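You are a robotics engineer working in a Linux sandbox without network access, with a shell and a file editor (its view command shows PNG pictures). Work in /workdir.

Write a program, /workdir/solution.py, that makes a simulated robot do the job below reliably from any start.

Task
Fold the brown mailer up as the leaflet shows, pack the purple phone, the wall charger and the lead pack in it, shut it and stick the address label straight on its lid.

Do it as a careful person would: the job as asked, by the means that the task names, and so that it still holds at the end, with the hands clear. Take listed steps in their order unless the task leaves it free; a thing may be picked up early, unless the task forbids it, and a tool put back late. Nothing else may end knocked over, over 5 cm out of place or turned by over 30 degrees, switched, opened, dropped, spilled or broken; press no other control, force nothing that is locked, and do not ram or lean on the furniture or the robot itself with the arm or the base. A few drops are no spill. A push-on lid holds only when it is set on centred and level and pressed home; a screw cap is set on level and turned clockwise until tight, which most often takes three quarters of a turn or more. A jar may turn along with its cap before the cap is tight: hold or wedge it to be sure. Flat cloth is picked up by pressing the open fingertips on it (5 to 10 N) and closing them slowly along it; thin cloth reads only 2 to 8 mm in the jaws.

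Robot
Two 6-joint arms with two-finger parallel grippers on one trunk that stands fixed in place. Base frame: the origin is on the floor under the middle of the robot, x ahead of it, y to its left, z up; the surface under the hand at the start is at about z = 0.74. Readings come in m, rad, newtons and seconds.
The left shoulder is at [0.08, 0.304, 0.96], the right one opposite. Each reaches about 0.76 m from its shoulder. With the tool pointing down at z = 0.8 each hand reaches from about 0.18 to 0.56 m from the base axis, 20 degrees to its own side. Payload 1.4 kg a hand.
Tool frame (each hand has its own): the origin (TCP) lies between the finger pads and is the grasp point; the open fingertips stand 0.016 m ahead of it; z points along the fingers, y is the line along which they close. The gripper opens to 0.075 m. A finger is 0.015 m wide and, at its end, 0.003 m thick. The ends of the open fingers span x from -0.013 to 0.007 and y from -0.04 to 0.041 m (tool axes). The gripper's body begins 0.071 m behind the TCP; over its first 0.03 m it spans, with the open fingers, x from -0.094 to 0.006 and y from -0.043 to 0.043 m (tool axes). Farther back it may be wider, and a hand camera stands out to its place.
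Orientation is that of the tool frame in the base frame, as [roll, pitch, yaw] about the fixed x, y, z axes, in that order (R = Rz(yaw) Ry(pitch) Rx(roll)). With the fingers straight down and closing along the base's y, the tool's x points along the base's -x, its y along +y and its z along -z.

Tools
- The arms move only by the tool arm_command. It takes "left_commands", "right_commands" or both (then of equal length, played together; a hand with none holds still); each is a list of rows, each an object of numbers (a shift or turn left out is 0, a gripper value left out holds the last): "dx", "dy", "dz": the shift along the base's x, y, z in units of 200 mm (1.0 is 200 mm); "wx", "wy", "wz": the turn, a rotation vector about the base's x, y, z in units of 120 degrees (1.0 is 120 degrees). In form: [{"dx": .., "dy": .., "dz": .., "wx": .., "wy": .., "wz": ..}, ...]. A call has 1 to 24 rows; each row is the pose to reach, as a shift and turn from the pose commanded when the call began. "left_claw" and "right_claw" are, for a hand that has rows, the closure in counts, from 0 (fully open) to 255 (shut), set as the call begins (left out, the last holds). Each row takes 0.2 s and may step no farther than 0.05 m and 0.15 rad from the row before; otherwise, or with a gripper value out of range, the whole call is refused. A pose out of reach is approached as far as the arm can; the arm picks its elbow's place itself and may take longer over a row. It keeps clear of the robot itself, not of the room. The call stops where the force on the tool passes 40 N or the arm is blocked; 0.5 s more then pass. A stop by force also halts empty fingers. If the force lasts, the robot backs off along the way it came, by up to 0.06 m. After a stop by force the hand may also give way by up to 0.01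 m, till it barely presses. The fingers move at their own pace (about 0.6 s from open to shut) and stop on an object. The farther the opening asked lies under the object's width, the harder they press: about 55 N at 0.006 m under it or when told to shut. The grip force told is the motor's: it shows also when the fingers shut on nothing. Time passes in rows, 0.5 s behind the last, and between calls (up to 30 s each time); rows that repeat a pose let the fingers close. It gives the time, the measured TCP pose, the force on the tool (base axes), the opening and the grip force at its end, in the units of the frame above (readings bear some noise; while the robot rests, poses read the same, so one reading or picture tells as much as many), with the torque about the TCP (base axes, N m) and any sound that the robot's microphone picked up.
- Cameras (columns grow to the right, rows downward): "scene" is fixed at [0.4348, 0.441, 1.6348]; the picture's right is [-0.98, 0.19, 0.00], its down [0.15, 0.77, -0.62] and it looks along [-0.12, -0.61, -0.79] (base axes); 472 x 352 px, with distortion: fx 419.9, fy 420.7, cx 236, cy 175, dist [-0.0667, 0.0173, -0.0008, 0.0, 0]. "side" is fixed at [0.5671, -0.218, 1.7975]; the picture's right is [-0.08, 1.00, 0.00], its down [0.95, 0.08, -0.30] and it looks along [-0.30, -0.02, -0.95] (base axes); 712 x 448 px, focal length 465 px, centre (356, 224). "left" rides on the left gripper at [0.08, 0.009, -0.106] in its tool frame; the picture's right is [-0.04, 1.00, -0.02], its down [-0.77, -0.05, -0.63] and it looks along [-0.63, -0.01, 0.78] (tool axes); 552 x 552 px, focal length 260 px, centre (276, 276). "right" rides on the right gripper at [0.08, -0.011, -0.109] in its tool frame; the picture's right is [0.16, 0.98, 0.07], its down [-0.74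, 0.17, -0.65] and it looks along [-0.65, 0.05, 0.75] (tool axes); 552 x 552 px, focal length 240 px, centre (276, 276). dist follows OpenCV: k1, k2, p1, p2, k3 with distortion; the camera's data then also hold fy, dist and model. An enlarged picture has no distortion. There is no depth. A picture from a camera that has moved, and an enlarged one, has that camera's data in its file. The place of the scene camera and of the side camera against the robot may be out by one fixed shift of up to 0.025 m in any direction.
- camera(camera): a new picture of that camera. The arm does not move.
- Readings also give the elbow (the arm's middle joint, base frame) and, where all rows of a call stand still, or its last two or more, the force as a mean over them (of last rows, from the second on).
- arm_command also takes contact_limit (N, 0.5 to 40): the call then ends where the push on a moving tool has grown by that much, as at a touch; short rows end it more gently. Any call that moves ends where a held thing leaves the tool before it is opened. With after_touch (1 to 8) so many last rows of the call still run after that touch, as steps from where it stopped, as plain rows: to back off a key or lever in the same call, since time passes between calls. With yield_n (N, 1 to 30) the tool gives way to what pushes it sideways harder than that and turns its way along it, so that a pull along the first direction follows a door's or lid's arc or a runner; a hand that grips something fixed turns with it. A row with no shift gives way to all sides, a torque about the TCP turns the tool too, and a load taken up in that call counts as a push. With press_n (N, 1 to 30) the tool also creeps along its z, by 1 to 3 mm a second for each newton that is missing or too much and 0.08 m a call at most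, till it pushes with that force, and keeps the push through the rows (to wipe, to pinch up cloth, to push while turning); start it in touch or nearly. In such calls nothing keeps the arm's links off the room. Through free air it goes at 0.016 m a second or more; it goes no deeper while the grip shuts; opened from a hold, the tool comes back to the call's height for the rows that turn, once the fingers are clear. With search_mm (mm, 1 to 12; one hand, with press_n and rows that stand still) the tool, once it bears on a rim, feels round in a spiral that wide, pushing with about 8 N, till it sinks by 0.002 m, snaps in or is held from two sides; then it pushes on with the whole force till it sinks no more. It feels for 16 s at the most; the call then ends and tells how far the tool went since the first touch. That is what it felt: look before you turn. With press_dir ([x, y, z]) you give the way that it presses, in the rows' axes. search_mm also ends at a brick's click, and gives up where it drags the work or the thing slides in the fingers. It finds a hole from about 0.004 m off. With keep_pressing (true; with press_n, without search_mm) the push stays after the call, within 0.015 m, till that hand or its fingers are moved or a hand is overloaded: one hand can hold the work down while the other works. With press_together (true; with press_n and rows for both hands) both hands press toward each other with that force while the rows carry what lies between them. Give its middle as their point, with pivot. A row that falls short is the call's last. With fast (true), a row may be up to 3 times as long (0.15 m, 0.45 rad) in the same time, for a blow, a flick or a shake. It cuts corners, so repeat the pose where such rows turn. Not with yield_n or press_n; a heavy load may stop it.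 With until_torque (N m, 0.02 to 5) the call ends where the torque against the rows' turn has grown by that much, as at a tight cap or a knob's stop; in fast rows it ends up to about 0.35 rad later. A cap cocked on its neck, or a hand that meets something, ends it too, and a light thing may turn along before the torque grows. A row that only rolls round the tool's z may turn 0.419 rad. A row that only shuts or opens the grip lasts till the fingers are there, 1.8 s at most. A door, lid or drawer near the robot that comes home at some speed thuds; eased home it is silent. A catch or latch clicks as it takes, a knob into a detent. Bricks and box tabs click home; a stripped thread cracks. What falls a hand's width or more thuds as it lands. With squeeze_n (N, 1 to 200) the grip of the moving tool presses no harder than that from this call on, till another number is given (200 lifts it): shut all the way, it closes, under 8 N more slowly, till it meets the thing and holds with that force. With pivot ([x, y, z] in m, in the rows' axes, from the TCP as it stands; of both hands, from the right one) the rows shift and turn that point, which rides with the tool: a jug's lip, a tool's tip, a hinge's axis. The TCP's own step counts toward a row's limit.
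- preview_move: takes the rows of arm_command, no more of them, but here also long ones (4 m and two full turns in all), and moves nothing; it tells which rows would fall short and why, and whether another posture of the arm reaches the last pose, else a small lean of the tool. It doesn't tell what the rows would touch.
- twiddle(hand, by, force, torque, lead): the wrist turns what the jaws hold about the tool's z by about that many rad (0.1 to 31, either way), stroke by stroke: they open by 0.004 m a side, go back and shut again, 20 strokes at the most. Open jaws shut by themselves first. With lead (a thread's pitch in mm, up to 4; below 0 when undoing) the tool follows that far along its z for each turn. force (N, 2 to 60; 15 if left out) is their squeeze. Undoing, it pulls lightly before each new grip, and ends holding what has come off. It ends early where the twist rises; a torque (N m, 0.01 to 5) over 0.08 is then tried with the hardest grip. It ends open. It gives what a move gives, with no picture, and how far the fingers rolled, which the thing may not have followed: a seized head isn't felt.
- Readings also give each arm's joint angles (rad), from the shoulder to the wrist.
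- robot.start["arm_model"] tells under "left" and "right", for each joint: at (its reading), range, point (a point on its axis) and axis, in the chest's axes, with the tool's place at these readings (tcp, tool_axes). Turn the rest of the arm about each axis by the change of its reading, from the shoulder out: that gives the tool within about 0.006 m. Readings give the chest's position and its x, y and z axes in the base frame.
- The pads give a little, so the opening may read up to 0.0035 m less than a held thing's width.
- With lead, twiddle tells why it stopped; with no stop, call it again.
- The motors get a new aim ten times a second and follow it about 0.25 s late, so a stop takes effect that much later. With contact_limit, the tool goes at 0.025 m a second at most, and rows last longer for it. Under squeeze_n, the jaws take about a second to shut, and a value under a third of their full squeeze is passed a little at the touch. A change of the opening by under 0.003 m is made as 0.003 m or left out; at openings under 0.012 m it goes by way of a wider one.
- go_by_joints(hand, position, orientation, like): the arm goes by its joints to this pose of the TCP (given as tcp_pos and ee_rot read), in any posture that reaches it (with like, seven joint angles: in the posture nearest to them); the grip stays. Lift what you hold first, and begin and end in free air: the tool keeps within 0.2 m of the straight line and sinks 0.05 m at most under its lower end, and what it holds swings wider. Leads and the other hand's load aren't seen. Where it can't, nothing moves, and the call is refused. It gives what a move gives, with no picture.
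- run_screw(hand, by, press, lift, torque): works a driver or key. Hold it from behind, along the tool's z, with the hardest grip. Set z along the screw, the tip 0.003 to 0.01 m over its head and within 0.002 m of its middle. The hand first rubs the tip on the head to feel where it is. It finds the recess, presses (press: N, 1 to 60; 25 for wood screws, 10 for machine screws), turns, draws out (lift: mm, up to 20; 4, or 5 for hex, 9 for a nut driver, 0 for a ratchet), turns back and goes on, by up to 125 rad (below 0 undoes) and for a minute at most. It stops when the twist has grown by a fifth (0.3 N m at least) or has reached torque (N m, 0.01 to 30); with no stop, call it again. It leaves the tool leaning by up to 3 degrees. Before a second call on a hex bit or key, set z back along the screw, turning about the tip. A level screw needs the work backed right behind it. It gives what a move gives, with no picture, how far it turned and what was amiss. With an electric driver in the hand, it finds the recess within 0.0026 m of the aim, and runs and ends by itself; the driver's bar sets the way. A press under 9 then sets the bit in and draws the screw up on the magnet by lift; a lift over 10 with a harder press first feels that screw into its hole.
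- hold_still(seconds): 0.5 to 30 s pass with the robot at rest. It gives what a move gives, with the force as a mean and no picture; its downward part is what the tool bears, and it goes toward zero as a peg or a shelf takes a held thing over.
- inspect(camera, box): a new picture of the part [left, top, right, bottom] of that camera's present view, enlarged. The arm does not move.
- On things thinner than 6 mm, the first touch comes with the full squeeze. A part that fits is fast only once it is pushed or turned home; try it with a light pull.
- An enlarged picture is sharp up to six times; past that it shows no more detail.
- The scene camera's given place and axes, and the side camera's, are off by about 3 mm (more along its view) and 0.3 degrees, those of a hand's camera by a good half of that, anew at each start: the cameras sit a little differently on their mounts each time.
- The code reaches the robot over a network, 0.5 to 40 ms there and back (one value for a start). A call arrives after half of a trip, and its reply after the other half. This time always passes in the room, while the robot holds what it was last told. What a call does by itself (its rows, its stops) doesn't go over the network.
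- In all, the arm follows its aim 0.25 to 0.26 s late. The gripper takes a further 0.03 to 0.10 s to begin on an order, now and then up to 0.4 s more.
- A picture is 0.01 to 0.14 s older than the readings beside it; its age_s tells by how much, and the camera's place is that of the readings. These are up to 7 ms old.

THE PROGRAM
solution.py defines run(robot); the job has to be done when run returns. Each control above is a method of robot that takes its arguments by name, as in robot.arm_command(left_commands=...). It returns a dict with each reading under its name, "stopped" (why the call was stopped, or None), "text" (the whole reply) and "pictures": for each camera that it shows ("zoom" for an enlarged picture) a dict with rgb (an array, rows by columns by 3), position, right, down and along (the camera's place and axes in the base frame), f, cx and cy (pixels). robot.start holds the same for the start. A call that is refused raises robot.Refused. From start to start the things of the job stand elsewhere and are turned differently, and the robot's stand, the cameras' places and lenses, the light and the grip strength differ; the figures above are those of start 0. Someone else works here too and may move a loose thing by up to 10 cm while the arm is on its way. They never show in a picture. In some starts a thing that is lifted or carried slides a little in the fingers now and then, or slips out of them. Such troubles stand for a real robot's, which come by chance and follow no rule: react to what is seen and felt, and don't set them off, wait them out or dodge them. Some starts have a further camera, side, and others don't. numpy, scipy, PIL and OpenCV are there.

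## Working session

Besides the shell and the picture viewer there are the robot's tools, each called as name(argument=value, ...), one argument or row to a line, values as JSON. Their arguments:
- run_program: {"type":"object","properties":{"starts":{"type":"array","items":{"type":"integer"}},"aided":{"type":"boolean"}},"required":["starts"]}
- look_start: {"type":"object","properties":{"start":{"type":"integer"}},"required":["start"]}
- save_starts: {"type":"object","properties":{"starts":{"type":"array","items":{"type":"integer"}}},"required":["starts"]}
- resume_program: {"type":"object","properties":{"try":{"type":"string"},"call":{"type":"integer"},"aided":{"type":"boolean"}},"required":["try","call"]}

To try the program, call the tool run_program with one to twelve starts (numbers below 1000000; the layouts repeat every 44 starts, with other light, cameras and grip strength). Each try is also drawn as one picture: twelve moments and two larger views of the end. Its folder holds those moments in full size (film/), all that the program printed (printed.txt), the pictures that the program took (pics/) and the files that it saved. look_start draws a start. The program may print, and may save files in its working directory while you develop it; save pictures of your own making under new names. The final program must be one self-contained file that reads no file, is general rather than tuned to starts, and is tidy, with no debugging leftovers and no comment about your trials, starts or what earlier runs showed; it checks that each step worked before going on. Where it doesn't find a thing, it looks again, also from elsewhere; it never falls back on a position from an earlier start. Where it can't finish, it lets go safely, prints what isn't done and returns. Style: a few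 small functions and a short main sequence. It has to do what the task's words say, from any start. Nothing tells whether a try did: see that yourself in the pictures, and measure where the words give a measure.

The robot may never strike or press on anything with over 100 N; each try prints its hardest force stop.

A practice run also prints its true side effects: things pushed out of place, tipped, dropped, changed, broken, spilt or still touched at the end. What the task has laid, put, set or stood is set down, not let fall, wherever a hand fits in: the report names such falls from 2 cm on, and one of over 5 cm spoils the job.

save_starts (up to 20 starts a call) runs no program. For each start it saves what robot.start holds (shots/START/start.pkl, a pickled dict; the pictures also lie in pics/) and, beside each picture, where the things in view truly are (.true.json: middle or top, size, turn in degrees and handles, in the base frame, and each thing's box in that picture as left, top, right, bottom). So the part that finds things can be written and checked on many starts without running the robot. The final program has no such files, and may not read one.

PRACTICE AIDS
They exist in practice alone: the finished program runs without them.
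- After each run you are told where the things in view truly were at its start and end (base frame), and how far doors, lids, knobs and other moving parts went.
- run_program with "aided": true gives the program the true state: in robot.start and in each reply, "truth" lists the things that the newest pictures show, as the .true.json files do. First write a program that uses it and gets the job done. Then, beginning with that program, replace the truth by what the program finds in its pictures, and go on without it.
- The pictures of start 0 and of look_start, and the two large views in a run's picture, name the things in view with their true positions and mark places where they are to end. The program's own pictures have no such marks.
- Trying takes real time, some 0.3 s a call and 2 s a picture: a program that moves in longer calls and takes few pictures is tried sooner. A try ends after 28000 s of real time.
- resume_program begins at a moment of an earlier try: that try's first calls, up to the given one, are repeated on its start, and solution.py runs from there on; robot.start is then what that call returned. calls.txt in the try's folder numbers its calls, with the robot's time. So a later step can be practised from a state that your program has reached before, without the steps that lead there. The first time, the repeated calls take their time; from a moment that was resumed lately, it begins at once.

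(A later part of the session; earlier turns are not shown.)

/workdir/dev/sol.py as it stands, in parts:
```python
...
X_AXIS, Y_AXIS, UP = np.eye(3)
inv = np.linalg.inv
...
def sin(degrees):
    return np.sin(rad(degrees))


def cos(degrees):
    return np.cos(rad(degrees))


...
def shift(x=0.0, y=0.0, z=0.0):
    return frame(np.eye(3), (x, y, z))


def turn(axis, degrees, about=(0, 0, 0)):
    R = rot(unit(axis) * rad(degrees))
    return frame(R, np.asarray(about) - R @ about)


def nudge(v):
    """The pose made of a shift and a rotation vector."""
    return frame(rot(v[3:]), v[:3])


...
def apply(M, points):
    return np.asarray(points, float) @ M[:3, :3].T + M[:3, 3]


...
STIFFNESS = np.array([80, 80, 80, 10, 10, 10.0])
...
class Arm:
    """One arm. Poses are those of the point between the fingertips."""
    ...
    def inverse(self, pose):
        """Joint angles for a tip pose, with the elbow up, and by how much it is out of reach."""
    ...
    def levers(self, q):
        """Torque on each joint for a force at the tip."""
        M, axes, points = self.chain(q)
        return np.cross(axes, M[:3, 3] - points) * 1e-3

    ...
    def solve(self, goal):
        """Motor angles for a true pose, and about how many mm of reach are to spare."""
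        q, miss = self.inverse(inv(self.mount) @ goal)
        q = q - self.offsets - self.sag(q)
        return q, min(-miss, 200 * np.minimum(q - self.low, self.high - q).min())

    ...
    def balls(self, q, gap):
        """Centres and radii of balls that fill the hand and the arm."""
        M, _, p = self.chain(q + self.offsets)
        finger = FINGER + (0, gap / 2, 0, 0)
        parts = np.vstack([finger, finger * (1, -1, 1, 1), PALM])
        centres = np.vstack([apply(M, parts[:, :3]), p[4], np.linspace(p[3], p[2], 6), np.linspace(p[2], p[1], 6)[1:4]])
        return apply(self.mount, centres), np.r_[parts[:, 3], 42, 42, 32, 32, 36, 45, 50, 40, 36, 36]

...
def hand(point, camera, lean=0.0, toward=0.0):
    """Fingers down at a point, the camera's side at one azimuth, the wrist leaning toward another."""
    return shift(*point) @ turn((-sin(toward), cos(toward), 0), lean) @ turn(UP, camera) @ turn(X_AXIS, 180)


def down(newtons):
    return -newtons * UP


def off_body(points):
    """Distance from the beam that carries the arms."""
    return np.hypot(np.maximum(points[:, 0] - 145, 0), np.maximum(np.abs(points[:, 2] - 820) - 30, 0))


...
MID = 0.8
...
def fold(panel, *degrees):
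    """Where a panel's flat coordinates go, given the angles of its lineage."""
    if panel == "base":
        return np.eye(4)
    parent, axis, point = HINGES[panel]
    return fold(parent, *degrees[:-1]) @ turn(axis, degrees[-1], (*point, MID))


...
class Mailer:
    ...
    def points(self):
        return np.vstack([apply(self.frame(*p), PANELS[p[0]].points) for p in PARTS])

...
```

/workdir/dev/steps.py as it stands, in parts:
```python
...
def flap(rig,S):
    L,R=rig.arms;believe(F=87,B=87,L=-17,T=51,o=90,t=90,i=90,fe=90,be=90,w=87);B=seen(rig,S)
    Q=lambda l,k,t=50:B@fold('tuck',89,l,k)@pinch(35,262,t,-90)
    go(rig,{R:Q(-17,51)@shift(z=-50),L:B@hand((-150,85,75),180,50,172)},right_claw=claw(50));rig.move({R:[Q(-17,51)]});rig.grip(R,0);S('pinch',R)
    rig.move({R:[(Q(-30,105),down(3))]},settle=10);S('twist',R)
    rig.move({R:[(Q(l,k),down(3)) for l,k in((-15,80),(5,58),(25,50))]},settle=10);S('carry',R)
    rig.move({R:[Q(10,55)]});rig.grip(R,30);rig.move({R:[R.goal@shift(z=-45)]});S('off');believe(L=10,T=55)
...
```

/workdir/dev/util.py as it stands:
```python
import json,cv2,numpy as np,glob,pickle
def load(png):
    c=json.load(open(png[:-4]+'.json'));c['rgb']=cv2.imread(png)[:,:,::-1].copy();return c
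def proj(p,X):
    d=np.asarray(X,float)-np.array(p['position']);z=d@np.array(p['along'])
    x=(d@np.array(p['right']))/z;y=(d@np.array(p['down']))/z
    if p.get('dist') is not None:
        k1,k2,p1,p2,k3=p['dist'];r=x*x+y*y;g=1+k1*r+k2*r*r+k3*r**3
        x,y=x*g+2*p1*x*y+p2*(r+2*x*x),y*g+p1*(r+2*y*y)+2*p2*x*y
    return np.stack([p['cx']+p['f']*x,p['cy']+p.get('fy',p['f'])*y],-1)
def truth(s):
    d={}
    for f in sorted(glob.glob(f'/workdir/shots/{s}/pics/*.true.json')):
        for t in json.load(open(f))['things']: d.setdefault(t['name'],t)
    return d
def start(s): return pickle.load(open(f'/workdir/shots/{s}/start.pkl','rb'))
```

run_program(
  starts=[1,7,12,34],
  aided=true,
)

```text
start 1: the program ran to its end; ended at 0 s after 0 calls; force stops 0; side effects: none; picture: runs/073_start1/film.png
truly, at the start (base frame, m): brown mailer middle [0.315, 0.036, 0.747], turned -91.0 degrees; purple phone middle [0.376, 0.336, 0.754], turned 58.0 degrees; brown mailer inside top [0.319, 0.036, 0.748], turned -91.0 degrees; wall charger middle [0.566, 0.234, 0.754], turned -128.0 degrees; lead pack middle [0.496, 0.357, 0.754], turned 136.0 degrees; address label middle [0.469, -0.295, 0.821], turned -100.0 degrees; brown mailer right front ear middle [0.228, -0.076, 0.747], turned to -0.0 degrees (shut 90.0, open 0.0); brown mailer front wall middle [0.229, 0.037, 0.747], turned to 0.0 degrees (shut 90.0, open 0.0); brown mailer right outer wall middle [0.314, -0.086, 0.747], turned to -0.0 degrees (shut 90.0, open 0.0); brown mailer right wall top middle [0.313, -0.12, 0.747], turned to 0.0 degrees (shut 90.0, open 0.0); brown mailer left inner wall middle [0.317, 0.224, 0.747], turned to 0.0 degrees (shut 90.0, open 0.0); brown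 mailer left wall top middle [0.317, 0.191, 0.747], turned to 0.0 degrees (shut 90.0, open 0.0); brown mailer right inner wall middle [0.313, -0.152, 0.747], turned to 0.0 degrees (shut 90.0, open 0.0); brown mailer left outer wall middle [0.317, 0.158, 0.747], turned to -0.0 degrees (shut 90.0, open 0.0); brown mailer right back ear middle [0.399, -0.078, 0.747], turned to 0.0 degrees (shut 90.0, open 0.0); brown mailer back wall middle [0.402, 0.035, 0.747], turned to -0.0 degrees (shut 90.0, open 0.0)
truly, at the end (base frame, m): brown mailer middle [0.315, 0.036, 0.747], turned -91.0 degrees; purple phone middle [0.376, 0.336, 0.754], turned 58.0 degrees; brown mailer inside top [0.319, 0.036, 0.748], turned -91.0 degrees; wall charger middle [0.566, 0.234, 0.754], turned -128.0 degrees; lead pack middle [0.496, 0.357, 0.754], turned 136.0 degrees; address label middle [0.469, -0.295, 0.821], turned -100.0 degrees; brown mailer right front ear middle [0.228, -0.076, 0.747], turned to -0.0 degrees (shut 90.0, open 0.0); brown mailer front wall middle [0.229, 0.037, 0.747], turned to 0.0 degrees (shut 90.0, open 0.0); brown mailer right outer wall middle [0.314, -0.086, 0.747], turned to -0.0 degrees (shut 90.0, open 0.0); brown mailer right wall top middle [0.313, -0.12, 0.747], turned to 0.0 degrees (shut 90.0, open 0.0); brown mailer left inner wall middle [0.317, 0.224, 0.747], turned to 0.0 degrees (shut 90.0, open 0.0); brown mailer left wall top middle [0.317, 0.191, 0.747], turned to 0.0 degrees (shut 90.0, open 0.0); brown mailer right inner wall middle [0.313, -0.152, 0.747], turned to 0.0 degrees (shut 90.0, open 0.0); brown mailer left outer wall middle [0.317, 0.158, 0.747], turned to -0.0 degrees (shut 90.0, open 0.0); brown mailer right back ear middle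 [0.399, -0.078, 0.747], turned to 0.0 degrees (shut 90.0, open 0.0); brown mailer back wall middle [0.402, 0.035, 0.747], turned to -0.0 degrees (shut 90.0, open 0.0)
truly, parts that move: brown mailer right front ear turns from 90 (shut) to 0 (open) degrees: -0 at the start, -0 to -0 on the way, -0 at the end; brown mailer front wall turns from 90 (shut) to 0 (open) degrees: 0 at the start, 0 to 0 on the way, 0 at the end; brown mailer right outer wall turns from 90 (shut) to 0 (open) degrees: -0 at the start, -0 to -0 on the way, -0 at the end; brown mailer right wall top turns from 90 (shut) to 0 (open) degrees: 0 at the start, 0 to 0 on the way, 0 at the end; brown mailer left inner wall turns from 90 (shut) to 0 (open) degrees: 0 at the start, 0 to 0 on the way, 0 at the end; brown mailer left wall top turns from 90 (shut) to 0 (open) degrees: 0 at the start, 0 to 0 on the way, 0 at the end; brown mailer right inner wall turns from 90 (shut) to 0 (open) degrees: 0 at the start, 0 to 0 on the way, 0 at the end; brown mailer left outer wall turns from 90 (shut) to 0 (open) degrees: -0 at the start, -0 to -0 on the way, -0 at the end

start 7: the program ran to its end; ended at 0 s after 0 calls; force stops 0; side effects: none; picture: runs/073_start7/film.png
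truly, at the start (base frame, m): brown mailer middle [0.385, -0.092, 0.738], turned -91.0 degrees; purple phone middle [0.362, 0.224, 0.744], turned 97.0 degrees; brown mailer inside top [0.389, -0.092, 0.739], turned -91.0 degrees; wall charger middle [0.707, 0.032, 0.745], turned -99.0 degrees; lead pack middle [0.519, 0.148, 0.745], turned 118.0 degrees; address label middle [0.582, -0.344, 0.812], turned -99.0 degrees; brown mailer right outer wall middle [0.383, -0.213, 0.738], turned to -0.0 degrees (shut 90.0, open 0.0); brown mailer right front ear middle [0.298, -0.203, 0.738], turned to -0.0 degrees (shut 90.0, open 0.0); brown mailer right wall top middle [0.383, -0.247, 0.738], turned to 0.0 degrees (shut 90.0, open 0.0); brown mailer front wall middle [0.298, -0.09, 0.738], turned to 0.0 degrees (shut 90.0, open 0.0); brown mailer right inner wall middle [0.382, -0.28, 0.738], turned to 0.0 degrees (shut 90.0, open 0.0); brown mailer right back ear middle [0.469, -0.206, 0.738], turned to 0.0 degrees (shut 90.0, open 0.0); brown mailer back wall middle [0.472, -0.093, 0.738], turned to -0.0 degrees (shut 90.0, open 0.0); brown mailer left front ear middle [0.301, 0.023, 0.738], turned to -0.0 degrees (shut 90.0, open 0.0); brown mailer right lid wing middle [0.558, -0.2, 0.738], turned to 0.0 degrees (shut 90.0, open 0.0); brown mailer left outer wall middle [0.387, 0.03, 0.738], turned to -0.0 degrees (shut 90.0, open 0.0)
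truly, at the end (base frame, m): brown mailer middle [0.385, -0.092, 0.738], turned -91.0 degrees; purple phone middle [0.362, 0.224, 0.744], turned 97.0 degrees; brown mailer inside top [0.389, -0.092, 0.739], turned -91.0 degrees; wall charger middle [0.707, 0.032, 0.745], turned -99.0 degrees; lead pack middle [0.519, 0.148, 0.745], turned 118.0 degrees; address label middle [0.582, -0.344, 0.812], turned -99.0 degrees; brown mailer right outer wall middle [0.383, -0.213, 0.738], turned to -0.0 degrees (shut 90.0, open 0.0); brown mailer right front ear middle [0.298, -0.203, 0.738], turned to -0.0 degrees (shut 90.0, open 0.0); brown mailer right wall top middle [0.383, -0.247, 0.738], turned to 0.0 degrees (shut 90.0, open 0.0); brown mailer front wall middle [0.298, -0.09, 0.738], turned to 0.0 degrees (shut 90.0, open 0.0); brown mailer right inner wall middle [0.382, -0.28, 0.738], turned to 0.0 degrees (shut 90.0, open 0.0); brown mailer right back ear middle [0.469, -0.206, 0.738], turned to 0.0 degrees (shut 90.0, open 0.0); brown mailer back wall middle [0.472, -0.093, 0.738], turned to -0.0 degrees (shut 90.0, open 0.0); brown mailer left front ear middle [0.301, 0.023, 0.738], turned to -0.0 degrees (shut 90.0, open 0.0); brown mailer right lid wing middle [0.558, -0.2, 0.738], turned to 0.0 degrees (shut 90.0, open 0.0); brown mailer left outer wall middle [0.387, 0.03, 0.738], turned to -0.0 degrees (shut 90.0, open 0.0)
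truly, parts that move: brown mailer right outer wall turns from 90 (shut) to 0 (open) degrees: -0 at the start, -0 to -0 on the way, -0 at the end; brown mailer right front ear turns from 90 (shut) to 0 (open) degrees: -0 at the start, -0 to -0 on the way, -0 at the end; brown mailer right wall top turns from 90 (shut) to 0 (open) degrees: 0 at the start, 0 to 0 on the way, 0 at the end; brown mailer front wall turns from 90 (shut) to 0 (open) degrees: 0 at the start, 0 to 0 on the way, 0 at the end; brown mailer right inner wall turns from 90 (shut) to 0 (open) degrees: 0 at the start, 0 to 0 on the way, 0 at the end; brown mailer right back ear turns from 90 (shut) to 0 (open) degrees: 0 at the start, 0 to 0 on the way, 0 at the end; brown mailer back wall turns from 90 (shut) to 0 (open) degrees: -0 at the start, -0 to -0 on the way, -0 at the end; brown mailer left front ear turns from 90 (shut) to 0 (open) degrees: -0 at the start, -0 to -0 on the way, -0 at the end

start 12: the program ran to its end; ended at 0 s after 0 calls; force stops 0; side effects: none; picture: runs/073_start12/film.png
truly, at the start (base frame, m): brown mailer middle [0.284, -0.283, 0.75], turned -14.0 degrees; purple phone middle [0.332, 0.137, 0.757], turned 32.0 degrees; brown mailer inside top [0.285, -0.28, 0.751], turned -14.0 degrees; wall charger middle [0.44, 0.118, 0.757], turned -126.0 degrees; lead pack middle [0.549, 0.087, 0.757], turned -42.0 degrees; address label middle [0.398, -0.501, 0.824], turned -98.0 degrees; brown mailer back wall middle [0.305, -0.199, 0.75], turned to -0.0 degrees (shut 90.0, open 0.0); brown mailer front wall middle [0.263, -0.368, 0.75], turned to 0.0 degrees (shut 90.0, open 0.0); brown mailer right outer wall middle [0.402, -0.313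, 0.75], turned to -0.0 degrees (shut 90.0, open 0.0); brown mailer right back ear middle [0.414, -0.227, 0.75], turned to 0.0 degrees (shut 90.0, open 0.0); brown mailer left outer wall middle [0.165, -0.254, 0.75], turned to -0.0 degrees (shut 90.0, open 0.0); brown mailer left back ear middle [0.194, -0.174, 0.75], turned to 0.0 degrees (shut 90.0, open 0.0); brown mailer right front ear middle [0.374, -0.393, 0.75], turned to -0.0 degrees (shut 90.0, open 0.0); brown mailer right wall top middle [0.435, -0.32, 0.75], turned to 0.0 degrees (shut 90.0, open 0.0); brown mailer lid middle [0.325, -0.116, 0.75], turned to -0.0 degrees (shut 90.0, open 0.0); brown mailer left front ear middle [0.154, -0.339, 0.75], turned to -0.0 degrees (shut 90.0, open 0.0)
truly, at the end (base frame, m): brown mailer middle [0.284, -0.283, 0.75], turned -14.0 degrees; purple phone middle [0.332, 0.137, 0.757], turned 32.0 degrees; brown mailer inside top [0.285, -0.28, 0.751], turned -14.0 degrees; wall charger middle [0.44, 0.118, 0.757], turned -126.0 degrees; lead pack middle [0.549, 0.087, 0.757], turned -42.0 degrees; address label middle [0.398, -0.501, 0.824], turned -98.0 degrees; brown mailer back wall middle [0.305, -0.199, 0.75], turned to -0.0 degrees (shut 90.0, open 0.0); brown mailer front wall middle [0.263, -0.368, 0.75], turned to 0.0 degrees (shut 90.0, open 0.0); brown mailer right outer wall middle [0.402, -0.313, 0.75], turned to -0.0 degrees (shut 90.0, open 0.0); brown mailer right back ear middle [0.414, -0.227, 0.75], turned to 0.0 degrees (shut 90.0, open 0.0); brown mailer left outer wall middle [0.165, -0.254, 0.75], turned to -0.0 degrees (shut 90.0, open 0.0); brown mailer left back ear middle [0.194, -0.174, 0.75], turned to 0.0 degrees (shut 90.0, open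 0.0); brown mailer right front ear middle [0.374, -0.393, 0.75], turned to -0.0 degrees (shut 90.0, open 0.0); brown mailer right wall top middle [0.435, -0.32, 0.75], turned to 0.0 degrees (shut 90.0, open 0.0); brown mailer lid middle [0.325, -0.116, 0.75], turned to -0.0 degrees (shut 90.0, open 0.0); brown mailer left front ear middle [0.154, -0.339, 0.75], turned to -0.0 degrees (shut 90.0, open 0.0)
truly, parts that move: brown mailer back wall turns from 90 (shut) to 0 (open) degrees: -0 at the start, -0 to -0 on the way, -0 at the end; brown mailer front wall turns from 90 (shut) to 0 (open) degrees: 0 at the start, 0 to 0 on the way, 0 at the end; brown mailer right outer wall turns from 90 (shut) to 0 (open) degrees: -0 at the start, -0 to -0 on the way, -0 at the end; brown mailer right back ear turns from 90 (shut) to 0 (open) degrees: 0 at the start, 0 to 0 on the way, 0 at the end; brown mailer left outer wall turns from 90 (shut) to 0 (open) degrees: -0 at the start, -0 to -0 on the way, -0 at the end; brown mailer left back ear turns from 90 (shut) to 0 (open) degrees: 0 at the start, 0 to 0 on the way, 0 at the end; brown mailer right front ear turns from 90 (shut) to 0 (open) degrees: -0 at the start, -0 to -0 on the way, -0 at the end; brown mailer right wall top turns from 90 (shut) to 0 (open) degrees: 0 at the start, 0 to 0 on the way, 0 at the end

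start 34: the program ran to its end; ended at 0 s after 0 calls; force stops 0; side effects: none; picture: runs/073_start34/film.png
truly, at the start (base frame, m): brown mailer middle [0.374, 0.031, 0.737], turned -79.0 degrees; purple phone middle [0.279, 0.311, 0.743], turned 179.0 degrees; brown mailer inside top [0.378, 0.032, 0.738], turned -79.0 degrees; wall charger middle [0.412, 0.235, 0.745], turned 35.0 degrees; lead pack middle [0.386, 0.347, 0.744], turned -18.0 degrees; address label middle [0.454, -0.225, 0.811], turned -114.0 degrees; brown mailer right front ear middle [0.313, -0.096, 0.737], turned to -0.0 degrees (shut 90.0, open 0.0); brown mailer front wall middle [0.289, 0.015, 0.737], turned to -0.0 degrees (shut 90.0, open 0.0); brown mailer left inner wall middle [0.338, 0.216, 0.737], turned to 0.0 degrees (shut 90.0, open 0.0); brown mailer right outer wall middle [0.398, -0.088, 0.737], turned to -0.0 degrees (shut 90.0, open 0.0); brown mailer left wall top middle [0.344, 0.184, 0.737], turned to 0.0 degrees (shut 90.0, open 0.0); brown mailer right wall top middle [0.405, -0.121, 0.737], turned to 0.0 degrees (shut 90.0, open 0.0); brown mailer left outer wall middle [0.351, 0.151, 0.737], turned to -0.0 degrees (shut 90.0, open 0.0); brown mailer left front ear middle [0.269, 0.126, 0.737], turned to -0.0 degrees (shut 90.0, open 0.0); brown mailer right inner wall middle [0.411, -0.153, 0.737], turned to 0.0 degrees (shut 90.0, open 0.0); brown mailer left back ear middle [0.436, 0.159, 0.737], turned to 0.0 degrees (shut 90.0, open 0.0)
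truly, at the end (base frame, m): brown mailer middle [0.374, 0.031, 0.737], turned -79.0 degrees; purple phone middle [0.279, 0.311, 0.743], turned 179.0 degrees; brown mailer inside top [0.378, 0.032, 0.738], turned -79.0 degrees; wall charger middle [0.412, 0.235, 0.745], turned 35.0 degrees; lead pack middle [0.386, 0.347, 0.744], turned -18.0 degrees; address label middle [0.454, -0.225, 0.811], turned -114.0 degrees; brown mailer right front ear middle [0.313, -0.096, 0.737], turned to -0.0 degrees (shut 90.0, open 0.0); brown mailer front wall middle [0.289, 0.015, 0.737], turned to -0.0 degrees (shut 90.0, open 0.0); brown mailer left inner wall middle [0.338, 0.216, 0.737], turned to 0.0 degrees (shut 90.0, open 0.0); brown mailer right outer wall middle [0.398, -0.088, 0.737], turned to -0.0 degrees (shut 90.0, open 0.0); brown mailer left wall top middle [0.344, 0.184, 0.737], turned to 0.0 degrees (shut 90.0, open 0.0); brown mailer right wall top middle [0.405, -0.121, 0.737], turned to 0.0 degrees (shut 90.0, open 0.0); brown mailer left outer wall middle [0.351, 0.151, 0.737], turned to -0.0 degrees (shut 90.0, open 0.0); brown mailer left front ear middle [0.269, 0.126, 0.737], turned to -0.0 degrees (shut 90.0, open 0.0); brown mailer right inner wall middle [0.411, -0.153, 0.737], turned to 0.0 degrees (shut 90.0, open 0.0); brown mailer left back ear middle [0.436, 0.159, 0.737], turned to 0.0 degrees (shut 90.0, open 0.0)
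truly, parts that move: brown mailer right front ear turns from 90 (shut) to 0 (open) degrees: -0 at the start, -0 to -0 on the way, -0 at the end; brown mailer front wall turns from 90 (shut) to 0 (open) degrees: -0 at the start, -0 to -0 on the way, -0 at the end; brown mailer left inner wall turns from 90 (shut) to 0 (open) degrees: 0 at the start, 0 to 0 on the way, 0 at the end; brown mailer right outer wall turns from 90 (shut) to 0 (open) degrees: -0 at the start, -0 to -0 on the way, -0 at the end; brown mailer left wall top turns from 90 (shut) to 0 (open) degrees: 0 at the start, 0 to 0 on the way, 0 at the end; brown mailer right wall top turns from 90 (shut) to 0 (open) degrees: 0 at the start, 0 to 0 on the way, 0 at the end; brown mailer left outer wall turns from 90 (shut) to 0 (open) degrees: -0 at the start, -0 to -0 on the way, -0 at the end; brown mailer left front ear turns from 90 (shut) to 0 (open) degrees: -0 at the start, -0 to -0 on the way, -0 at the end
```

```bash
cd /workdir && ./last
```

```text
## /workdir/runs/073_start1
TROUBLE the left hand is 18 mm short of its goal
## /workdir/runs/073_start12
TROUBLE the left hand is 18 mm short of its goal
## /workdir/runs/073_start34
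TROUBLE the left hand is 18 mm short of its goal
## /workdir/runs/073_start7
TROUBLE the left hand is 18 mm short of its goal
```

```bash
cd /workdir && ./py <<'E'
from sol import *
import util
a=Arm(util.start(4),'left')
for x,y,z in((290,250,1070),(290,250,1030),(290,250,1000),(330,250,1030),(250,250,1030),(330,160,1030),(290,400,1000)):
    print((x,y,z),[(l,round(a.solve(hand((x,y,z),155,l,180))[1])) for l in(-5,0,8,15,28)],np.degrees(a.solve(hand((x,y,z),155,8,180))[0]).round())
E
```

```text
(290, 250, 1070) [(-5, -60), (0, -44), (8, -18), (15, 5), (28, 46)] [16. -1. 80. 93. 92. -9.]
(290, 250, 1030) [(-5, -24), (0, -9), (8, 15), (15, 36), (28, 76)] [16. -5. 93. 84. 92. -9.]
(290, 250, 1000) [(-5, 1), (0, 15), (8, 39), (15, 60), (28, 98)] [ 16.  -6. 101.  77.  92.  -9.]
(330, 250, 1030) [(-5, -32), (0, -13), (8, 16), (15, 41), (28, 87)] [ 14.   4.  84.  84.  92. -12.]
(250, 250, 1030) [(-5, -22), (0, -10), (8, 10), (15, 28), (28, 59)] [ 19. -13.  99.  85.  93.  -7.]
(330, 160, 1030) [(-5, -40), (0, -21), (8, 9), (15, 34), (28, 79)] [29. 11. 75. 86. 94.  4.]
(290, 400, 1000) [(-5, 1), (0, 15), (8, 39), (15, 60), (28, 97)] [-18.  -5. 100.  77.  87. -43.]
```

```bash
cd /workdir && cat > src/7_poses.py <<'E'
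# ---------------------------------------------------------------- the hands' poses, in the mailer's axes

def mirror(pose, side):
    return np.diag([side, 1, 1, 1]) @ pose @ np.diag([1, side, 1, 1])


def pinch(x, y, toward, camera=-90):
    """A hand that lies in the flat blank's plane, with the card between its fingers."""
    return hand((x, y, MID), toward + camera, 90, toward)


def back(distance):
    return shift(z=-distance)


def edge_grip(height, tilt=0):
    """One fingertip on the front crease, the other on the table before the front wall's edge."""
    return turn(-X_AXIS, tilt, (0, -50, 0)) @ hand((50, -85.5, height + 3), 0, 40, 0)


def front_twist(angle):
    return fold("front", angle) @ pinch(50, -101, -50, 90)


def front_hold(side, angle=87):
    return mirror(fold("front", angle) @ pinch(58, -100, -41, 90), side)


def tipped(angle):
    """Tips the blank over its right rear edge."""
    return turn((-83, 163, 0), angle, (219, 40, 0))


def ear_hold(side, wall, ear=0, slant=30):
    return mirror(fold("back ear", wall, ear) @ pinch(122, 98, slant) @ back(-9), side)


def ear_sweep(side, end):
    """Shut fingers that come down beside an ear, push it round nearly onto its wall, and leave upward."""
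    if end > 0:
        stops = [(0, 22, 35, -25), (30, 11, 35, -35), (60, 6, 35, -50), (85, 5, 33, -60), (110, 4, 30, -70),
                 (130, 3, 32, -78), (152, 2, 33, -85)]
    else:
        stops = [(0, 20, 20, 0), (30, 8, 20, 0), (60, 6, 20, 0), (85, 5, 20, 0), (110, 4, 20, 0),
                 (130, 4, 20, 0), (150, 3, 20, 0)]

    def beside(angle, off, lean, toward, radius=42, height=28):
        x, y = radius * cos(angle) + off * sin(angle), off * cos(angle) - radius * sin(angle)
        return mirror(hand((88.4 + x, end * (58 + y), height), -158, lean, toward), side)
    there = [beside(*stops[0], 80, 45)] + [beside(*stop) for stop in stops]
    return there, there[-2:2:-1] + [beside(*stops[2], 50, 85)]


def roller(side, point, lean, gap=0, slant=37):
    """A hand that closes across the side wall, with its inner finger at a point."""
    return mirror(shift(*point) @ turn(Y_AXIS, lean) @ hand((0, 0, 0), -90, slant, -90) @ shift(y=-gap / 2), side)


def under_flap(side, outer, top, off, lean, gap=0):
    return roller(side, apply(fold("inner", outer, top, top), (197, -5, -off)), lean, gap)


def lid_push(angle):
    return hand(apply(fold("lid", 86, angle), (55, 215, 6)), -140, 35, -60)


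def wing_hold(side, lid, wing):
    return mirror(fold("wing", 88, lid, wing) @ pinch(118, 184, 22), side)


def wing_fork(side, lid, x, out, swivel, gap):
    """Open fingers from the side: one on the wing, this far out from the lid, the other behind it."""
    return mirror(fold("lid", 88, lid) @ shift(x, 192, out) @ turn(Y_AXIS, swivel) @ pinch(0, 0, 22) @ shift(y=-gap / 2), side)


def tuck_hold(lid, tuck):
    return fold("tuck", 89, lid, tuck) @ pinch(35, 262, 50)


def tuck_fork(lid, tuck, out=0):
    """Fingers 42 mm apart that cradle the corner between lid and tuck flap."""
    depth = 30 * sin(tuck)
    swivel = np.degrees(np.arccos((depth + 1) / 42))
    corner = fold("lid", 89, lid) @ shift(0, 229 + 30 * cos(tuck) + out, depth)
    return corner @ turn(X_AXIS, -swivel) @ pinch(0, 0, 35) @ shift(y=-21)


def backstop(y, x=-5, height=45):
    return hand((x, y, height), 180, 50, 172)


def dab(side, x, y, height):
    return hand((x, y, height), -120, 15, -25) if side > 0 else hand((x, y, height), 200, 35, 165)


def label_hold(x, y, z, elevation):
    return hand((x, y, z), 0, 90 - elevation, -90)


E
./build; cat > dev/maps.py <<'E'
from sol import *
import util,time
np.set_printoptions(precision=1,suppress=True,linewidth=220)
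_s=util.start(4);AL,AR=Arm(_s,'left'),Arm(_s,'right')
for a in(AL,AR):a.mount=shift(*a.points[0])@nudge(np.r_[0,0,0,0,-.012,0])@shift(*-a.points[0])
def margin(B,stops,floor=-15):
    best=(99,'')
    for side,p,f,gap in stops:
        a=AR if side>0 else AL;q,miss=a.inverse(inv(a.mount)@B@p)
        m=np.r_[200*np.minimum(q-a.low,a.high-q),-miss];best=min(best,(m.min(),'123456r'[m.argmin()]))
        if best[0]<floor:return best
        aim=np.clip(q+a.levers(q)@down(f)/STIFFNESS,a.low,a.high);c,r=a.balls(aim,gap);d=off_body(c)-r-18
        i=d.argmin();best=min(best,(d[i],'f' if i<20 else 'p' if i<32 else 'm' if i<35 else 'c' if i<38 else 'w'))
    return best
def rmap(title,stops,yaws=(-120,-105,-90,-75,-60),xs=(430,400,370,340,310)):
    print(title,yaws)
    for x in xs:
        print(x,' | '.join(''.join('#' if m>15 else '+' if m>5 else k if m>-15 else '.' for y in range(150,-151,-30) for m,k in[margin(shift(x,y,740)@turn(UP,w),stops)]) for w in yaws))
E
./py <<'E'
from maps import *
print(pinch(0,0,22)[2,1],pinch(0,0,90)[2,1])
rmap('edge',[(1,edge_grip(-1,t),16,70) for t in(-4,43)]+[(1,edge_grip(40),0,75)])
rmap('over',[(1,front_twist(t),8,2) for t in(90,120,148)])
rmap('tiltR',[(1,tipped(t)@front_twist(90),0,2) for t in(0,13)])
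rmap('backL',[(-1,tipped(13)@ear_hold(-1,0,20,-8)@back(60),0,60)]+[(-1,tipped(r)@ear_hold(-1,w,e,t),4,2) for r,w,e,t in((13,0,20,-8),(10,30,25,5),(5,60,18,22),(0,90,0,30))])
rmap('overL',[(-1,ear_hold(-1,w,e),8,2) for w,e in((110,-5),(135,-18),(156,-32))])
E
```

```text
1.0 1.0
edge (-120, -105, -90, -75, -60)
430 ########### | ########### | +########## | ........... | ...........
400 ##++ccccccc | ########### | ########### | .r.44444444 | ...........
370 cccc....... | ###++++++++ | ########### | r+#######++ | ...........
340 .c......... | ccccc...... | ++fffffff++ | ########### | .....4444..
310 ........... | ........... | p.......... | ffffffffff+ | ..44++##+..
over (-120, -105, -90, -75, -60)
430 ########### | rr++##+4... | ........... | ........... | ...........
400 ########### | ########+4. | ........... | ........... | ...........
370 #########++ | ##########+ | ........... | ........... | ...........
340 ccccccccccc | ########### | r+##++444.. | ........... | ...........
310 ........... | ++pppppcccp | ########++4 | ........... | ...........
tiltR (-120, -105, -90, -75, -60)
430 ########### | ########### | ########### | ##########6 | r#####+6...
400 ########### | ########### | ########### | ##########6 | ######+6...
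370 ########### | ########### | ########### | ##########6 | #######6...
340 +++++++++++ | ########### | ########### | #########+6 | #######6...
310 ........... | ########### | ########### | #########+6 | #######6...
backL (-120, -105, -90, -75, -60)
430 ........... | ........... | .r+######## | ########### | ###########
400 ........... | ........... | 6########## | ########### | ###########
370 ........... | ...4rr+++++ | 6########## | ########### | ###########
340 ........... | ..6+####### | 6########## | ########### | ###########
310 ........... | ...+####### | .+######### | ########### | ++++ccccccc
overL (-120, -105, -90, -75, -60)
430 ........... | ........... | ......6+### | ..6+####### | ###########
400 ........... | ..........6 | ......6#### | ..6+####### | ###########
370 ........... | .........66 | .....6+#### | ..6######## | 333mmmmmmmm
340 ........... | .........6+ | .....6##### | ..6++++#### | ....m......
310 ........... | ........6+# | .....+##### | ..333pppppm | ...........
```

```bash
cd /workdir && ./py <<'E'
from maps import *
Y=(-110,-100,-90,-80,-70);X=(430,400,370,340)
s=1
rmap('holdL',[(-1,front_hold(-1),12,2),(-1,front_hold(-1)@back(60),0,40)],Y,X)
rmap('sweepR back',[(1,p,0,1) for p in ear_sweep(1,1)[0]],Y,X)
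rmap('sweepR front',[(1,p,0,1) for p in ear_sweep(1,-1)[0]],Y,X)
rmap('rollR',[(1,p,0,g) for p,g in((roller(s,(250,-5,80),55),0),(roller(s,(240,-5,25),55),0),(under_flap(s,28,9,5,52),0),(under_flap(s,50,7,5,35),0),(under_flap(s,88,8,2,25,66),66),(under_flap(s,90,52,0,0,66),66))],Y,X)
rmap('finR',[(1,roller(s,(u,v,z),l,0,b),f,g) for u,v,z,g,l,f,b in((72,0,46,50,0,2,37),(83,12,32,20,-5,4,43),(88,16,10,10,-3,14,45))]+[(1,roller(1,(88,0,85),0),0,30)],Y,X)
rmap('erectR',[(1,ear_hold(1,76,0,34)@back(50),0,45),(1,ear_hold(1,95,0,34),5,2)],Y,X)
rmap('wings',[(s,p,0,50) for s in(1,-1) for p in(wing_hold(s,-29,22)@back(50),wing_hold(s,-20,22),wing_hold(s,-20,89),wing_fork(s,-17,145,22,-76,56),wing_fork(s,-14,80,36,-70,56),wing_fork(s,-12,52,18,-5,17),wing_fork(s,-12,120,36,-15,56))],Y,X)
rmap('tuck',[(1,p,3,2) for p in(tuck_hold(-17,0)@back(50),tuck_hold(-17,50),tuck_hold(-30,105),tuck_hold(25,50))],Y,X)
rmap('shut',[(1,tuck_fork(13,64)@back(35),0,42),(1,tuck_fork(54,116),0,42),(1,tuck_fork(72,100,14),0,42),(-1,backstop(61),0,2),(-1,backstop(85,-130,75),0,2)],Y,X)
rmap('label',[(1,label_hold(30,-15,140,32),0,2),(1,label_hold(30,-60,80,30),0,12),(-1,dab(-1,30,25,63),5,2)],Y,X)
E
```

```text
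holdL (-110, -100, -90, -80, -70)
430 ..6+####### | 6+######### | ########### | ########### | ###########
400 ..6+####### | .+######### | ########### | ########### | ###########
370 ...+####### | .6######### | ########### | ########### | ###########
340 ...+####### | .6######### | +########## | ########### | ccccccccccc
sweepR back (-110, -100, -90, -80, -70)
430 .....6+#### | .66+####### | ########### | ########### | rr++++++rrr
400 ......6+### | ..66+###### | ########### | ########### | ###########
370 .......6### | ...66###### | ++######### | ########### | ###########
340 .......6+## | ....66##### | 66+######## | ########### | ###########
sweepR front (-110, -100, -90, -80, -70)
430 ....66##### | .6+######## | ########### | ########### | ###########
400 .....6+#### | ..6+####### | ########### | ########### | ###########
370 ......6#### | ..66+###### | +########## | ########### | ###########
340 ......6pppp | ...66###### | 6+######### | ########### | ###########
rollR (-110, -100, -90, -80, -70)
430 ......4++++ | ########### | ########### | ########### | ###########
400 ........... | 4444####### | ########### | ########### | ###########
370 ........... | ....ccccccc | ########### | ########### | ###########
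340 ........... | ........... | 4++++++++++ | ########### | ###########
finR (-110, -100, -90, -80, -70)
430 ########### | ########### | ########### | ########### | ###########
400 ##########+ | ########### | ########### | ########### | ###########
370 ##+++cccccc | ###+++ccccc | #####+++ccc | #########++ | ###########
340 ccccc...... | cccccc..... | +cccccc.... | #+++ccccccc | ######+++cc
erectR (-110, -100, -90, -80, -70)
430 ########### | ########### | ########4.. | ........... | ...........
400 ########### | ########### | #########4. | r++++4..... | ...........
370 ########### | ########### | ##########4 | ######+4... | ...........
340 ########### | ########### | ##########6 | ########44. | rrr44......
wings (-110, -100, -90, -80, -70)
430 ........... | ....4++###+ | .#########. | +###++4.... | ...........
400 ........... | ...+####### | 4#########4 | #######+... | ...........
370 .....4++++r | ..4######## | ########### | ########4.. | r++++4.....
340 ....4###### | .4######### | ########### | #########4. | ######4....
tuck (-110, -100, -90, -80, -70)
430 ...rrrr4... | ........... | ........... | ........... | ...........
400 rr++####44. | ........... | ........... | ........... | ...........
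370 +#######+3. | ..rrr44.... | ........... | ........... | ...........
340 ########3.. | r++####3... | ........... | ........... | ...........
shut (-110, -100, -90, -80, -70)
430 ........... | ....rrr.... | ........... | ........... | ...........
400 ........... | ..4+###++4. | rrr+++4.... | ........... | ...........
370 ......rr... | 4+########4 | #######4... | ........... | ...........
340 ..44+###+33 | 6+#######+3 | ########4.. | rr++44..... | ...........
label (-110, -100, -90, -80, -70)
430 .r#+rr..... | +####+r.... | ######+r... | #######+r.. | #########r.
400 .r###+r.... | #######r... | ########rr. | #########rr | #########+3
370 .rwwccccr.. | +++++++++r. | ++++++++++r | ++++++++++3 | +++++++++3.
340 .wwwwwwwcr. | ccccccccccr | mmmmmmmmmmm | mmmmmmmmmm3 | mmmmmmmmm..
```

```bash
cd /workdir && ./py <<'E'
from maps import *
Y=(-110,-100,-90,-80);X=(400,370,340)
for k in(22,35):rmap(f'tuck{k}',[(1,p,3,2) for p in(tuck_hold(-20,k)@back(35),tuck_hold(-20,k),tuck_hold(-30,105),tuck_hold(25,50))],Y,X)
rmap(f'tuck t40',[(1,fold('tuck',89,l,k)@pinch(30,262,40)@back(b),3,2) for l,k,b in((-20,22,45),(-20,22,0),(-30,105,0),(25,50,0))],Y,X)
for l in(0,20,38):rmap(f'pack{l}',[(-1,hand((0,6,z),180,l,180),2,50) for z in(6,40,100)],(-120,-105,-90,-75),X)
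rmap('dabR',[(1,dab(1,0,-40,z),5,2) for z in(63,110)],Y,X)
rmap('lid',[(1,lid_push(z),0,2) for z in(30,0,-38)],Y,X)
print('item reach: best lean over grasp azimuth 180, count of feasible yaws of 12')
for x in range(660,200,-45):print(x,' '.join('%2d'%sum(any(min(AL.solve(hand((x,y,z),k,l,k))[1] for z in(745,775))>5 and (off_body(apply(hand((x,y,775),k,l,k),PALM[:,:3]))-PALM[:,3]).min()>22 for l in(0,-15,15,27,38) for k in(w,w+180)) for w in range(0,180,15)) for y in range(400,-201,-50)))
E
```

```text
tuck22 (-110, -100, -90, -80)
400 #########+3 | r#######+3. | .rr+####+33 | .....rr4...
370 ########+3. | #######+3.. | r+#####33.. | ..rr+#+333.
340 ########3.. | #######3... | ######3.... | rr+##+3....
tuck35 (-110, -100, -90, -80)
400 #########+3 | ########+3. | ########+33 | r+######+++
370 ########+3. | #######+3.. | #######33.. | ######+333.
340 ########3.. | #######3... | ######3.... | #####+3....
tuck t40 (-110, -100, -90, -80)
400 ########+3. | #######+33. | r#######+33 | ...rrrr4...
370 #######+3.. | #######3... | ######+33.. | rr+####+34.
340 #######3... | ######+3... | #####+3.... | +####+33...
pack0 (-120, -105, -90, -75)
400 #######r... | ######+r... | ######r.... | ######r....
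370 #######+r.. | #######+... | #######r... | #######r...
340 ########+.. | ########r.. | ########r.. | #######+r..
pack20 (-120, -105, -90, -75)
400 ########r.. | ########+r. | #########r. | #########+r
370 #########r. | #########+r | ##########r | ##########+
340 ##########r | ##########+ | ########### | ###########
pack38 (-120, -105, -90, -75)
400 #########rr | ########### | ########### | ###########
370 ##########+ | ########### | ########### | ###########
340 ########### | ########### | ########### | ###########
dabR (-110, -100, -90, -80)
400 ########### | ########### | ########### | ###########
370 ########### | ########### | ########### | ###########
340 ########### | ########### | ########### | ###########
lid (-110, -100, -90, -80)
400 6+######### | ########### | ########### | ###########
370 66+######## | ########### | ########### | ###########
340 ..66+###### | ########### | ########### | ###########
item reach: best lean over grasp azimuth 180, count of feasible yaws of 12
660  6  6  7  6  6  5  3  0  0  0  0  0  0
615  9  9  9  9  9  9  7  6  3  0  0  0  0
570 12 12 12 12 12 11 10  9  7  5  0  0  0
525 12 12 12 12 12 12 12 11  9  8  6  0  0
480 12 12 12 12 12 12 12 12 12 10  8  5  0
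435 12 12 12 12 12 12 12 12 12 12  9  8  4
390 12 12 12 12 12 12 12 12 12 12 12  9  7
345 12 12 12 12 12 12 12 12 12 12 12 11  9
300 12 12 12 12 12 12 12 12 12 12 12 12  7
255 12 12 12 12 12 12 12 12 12 12 12 10  6
210 11 11 11 11 11 11 11 11 11 11 10 10  4
```

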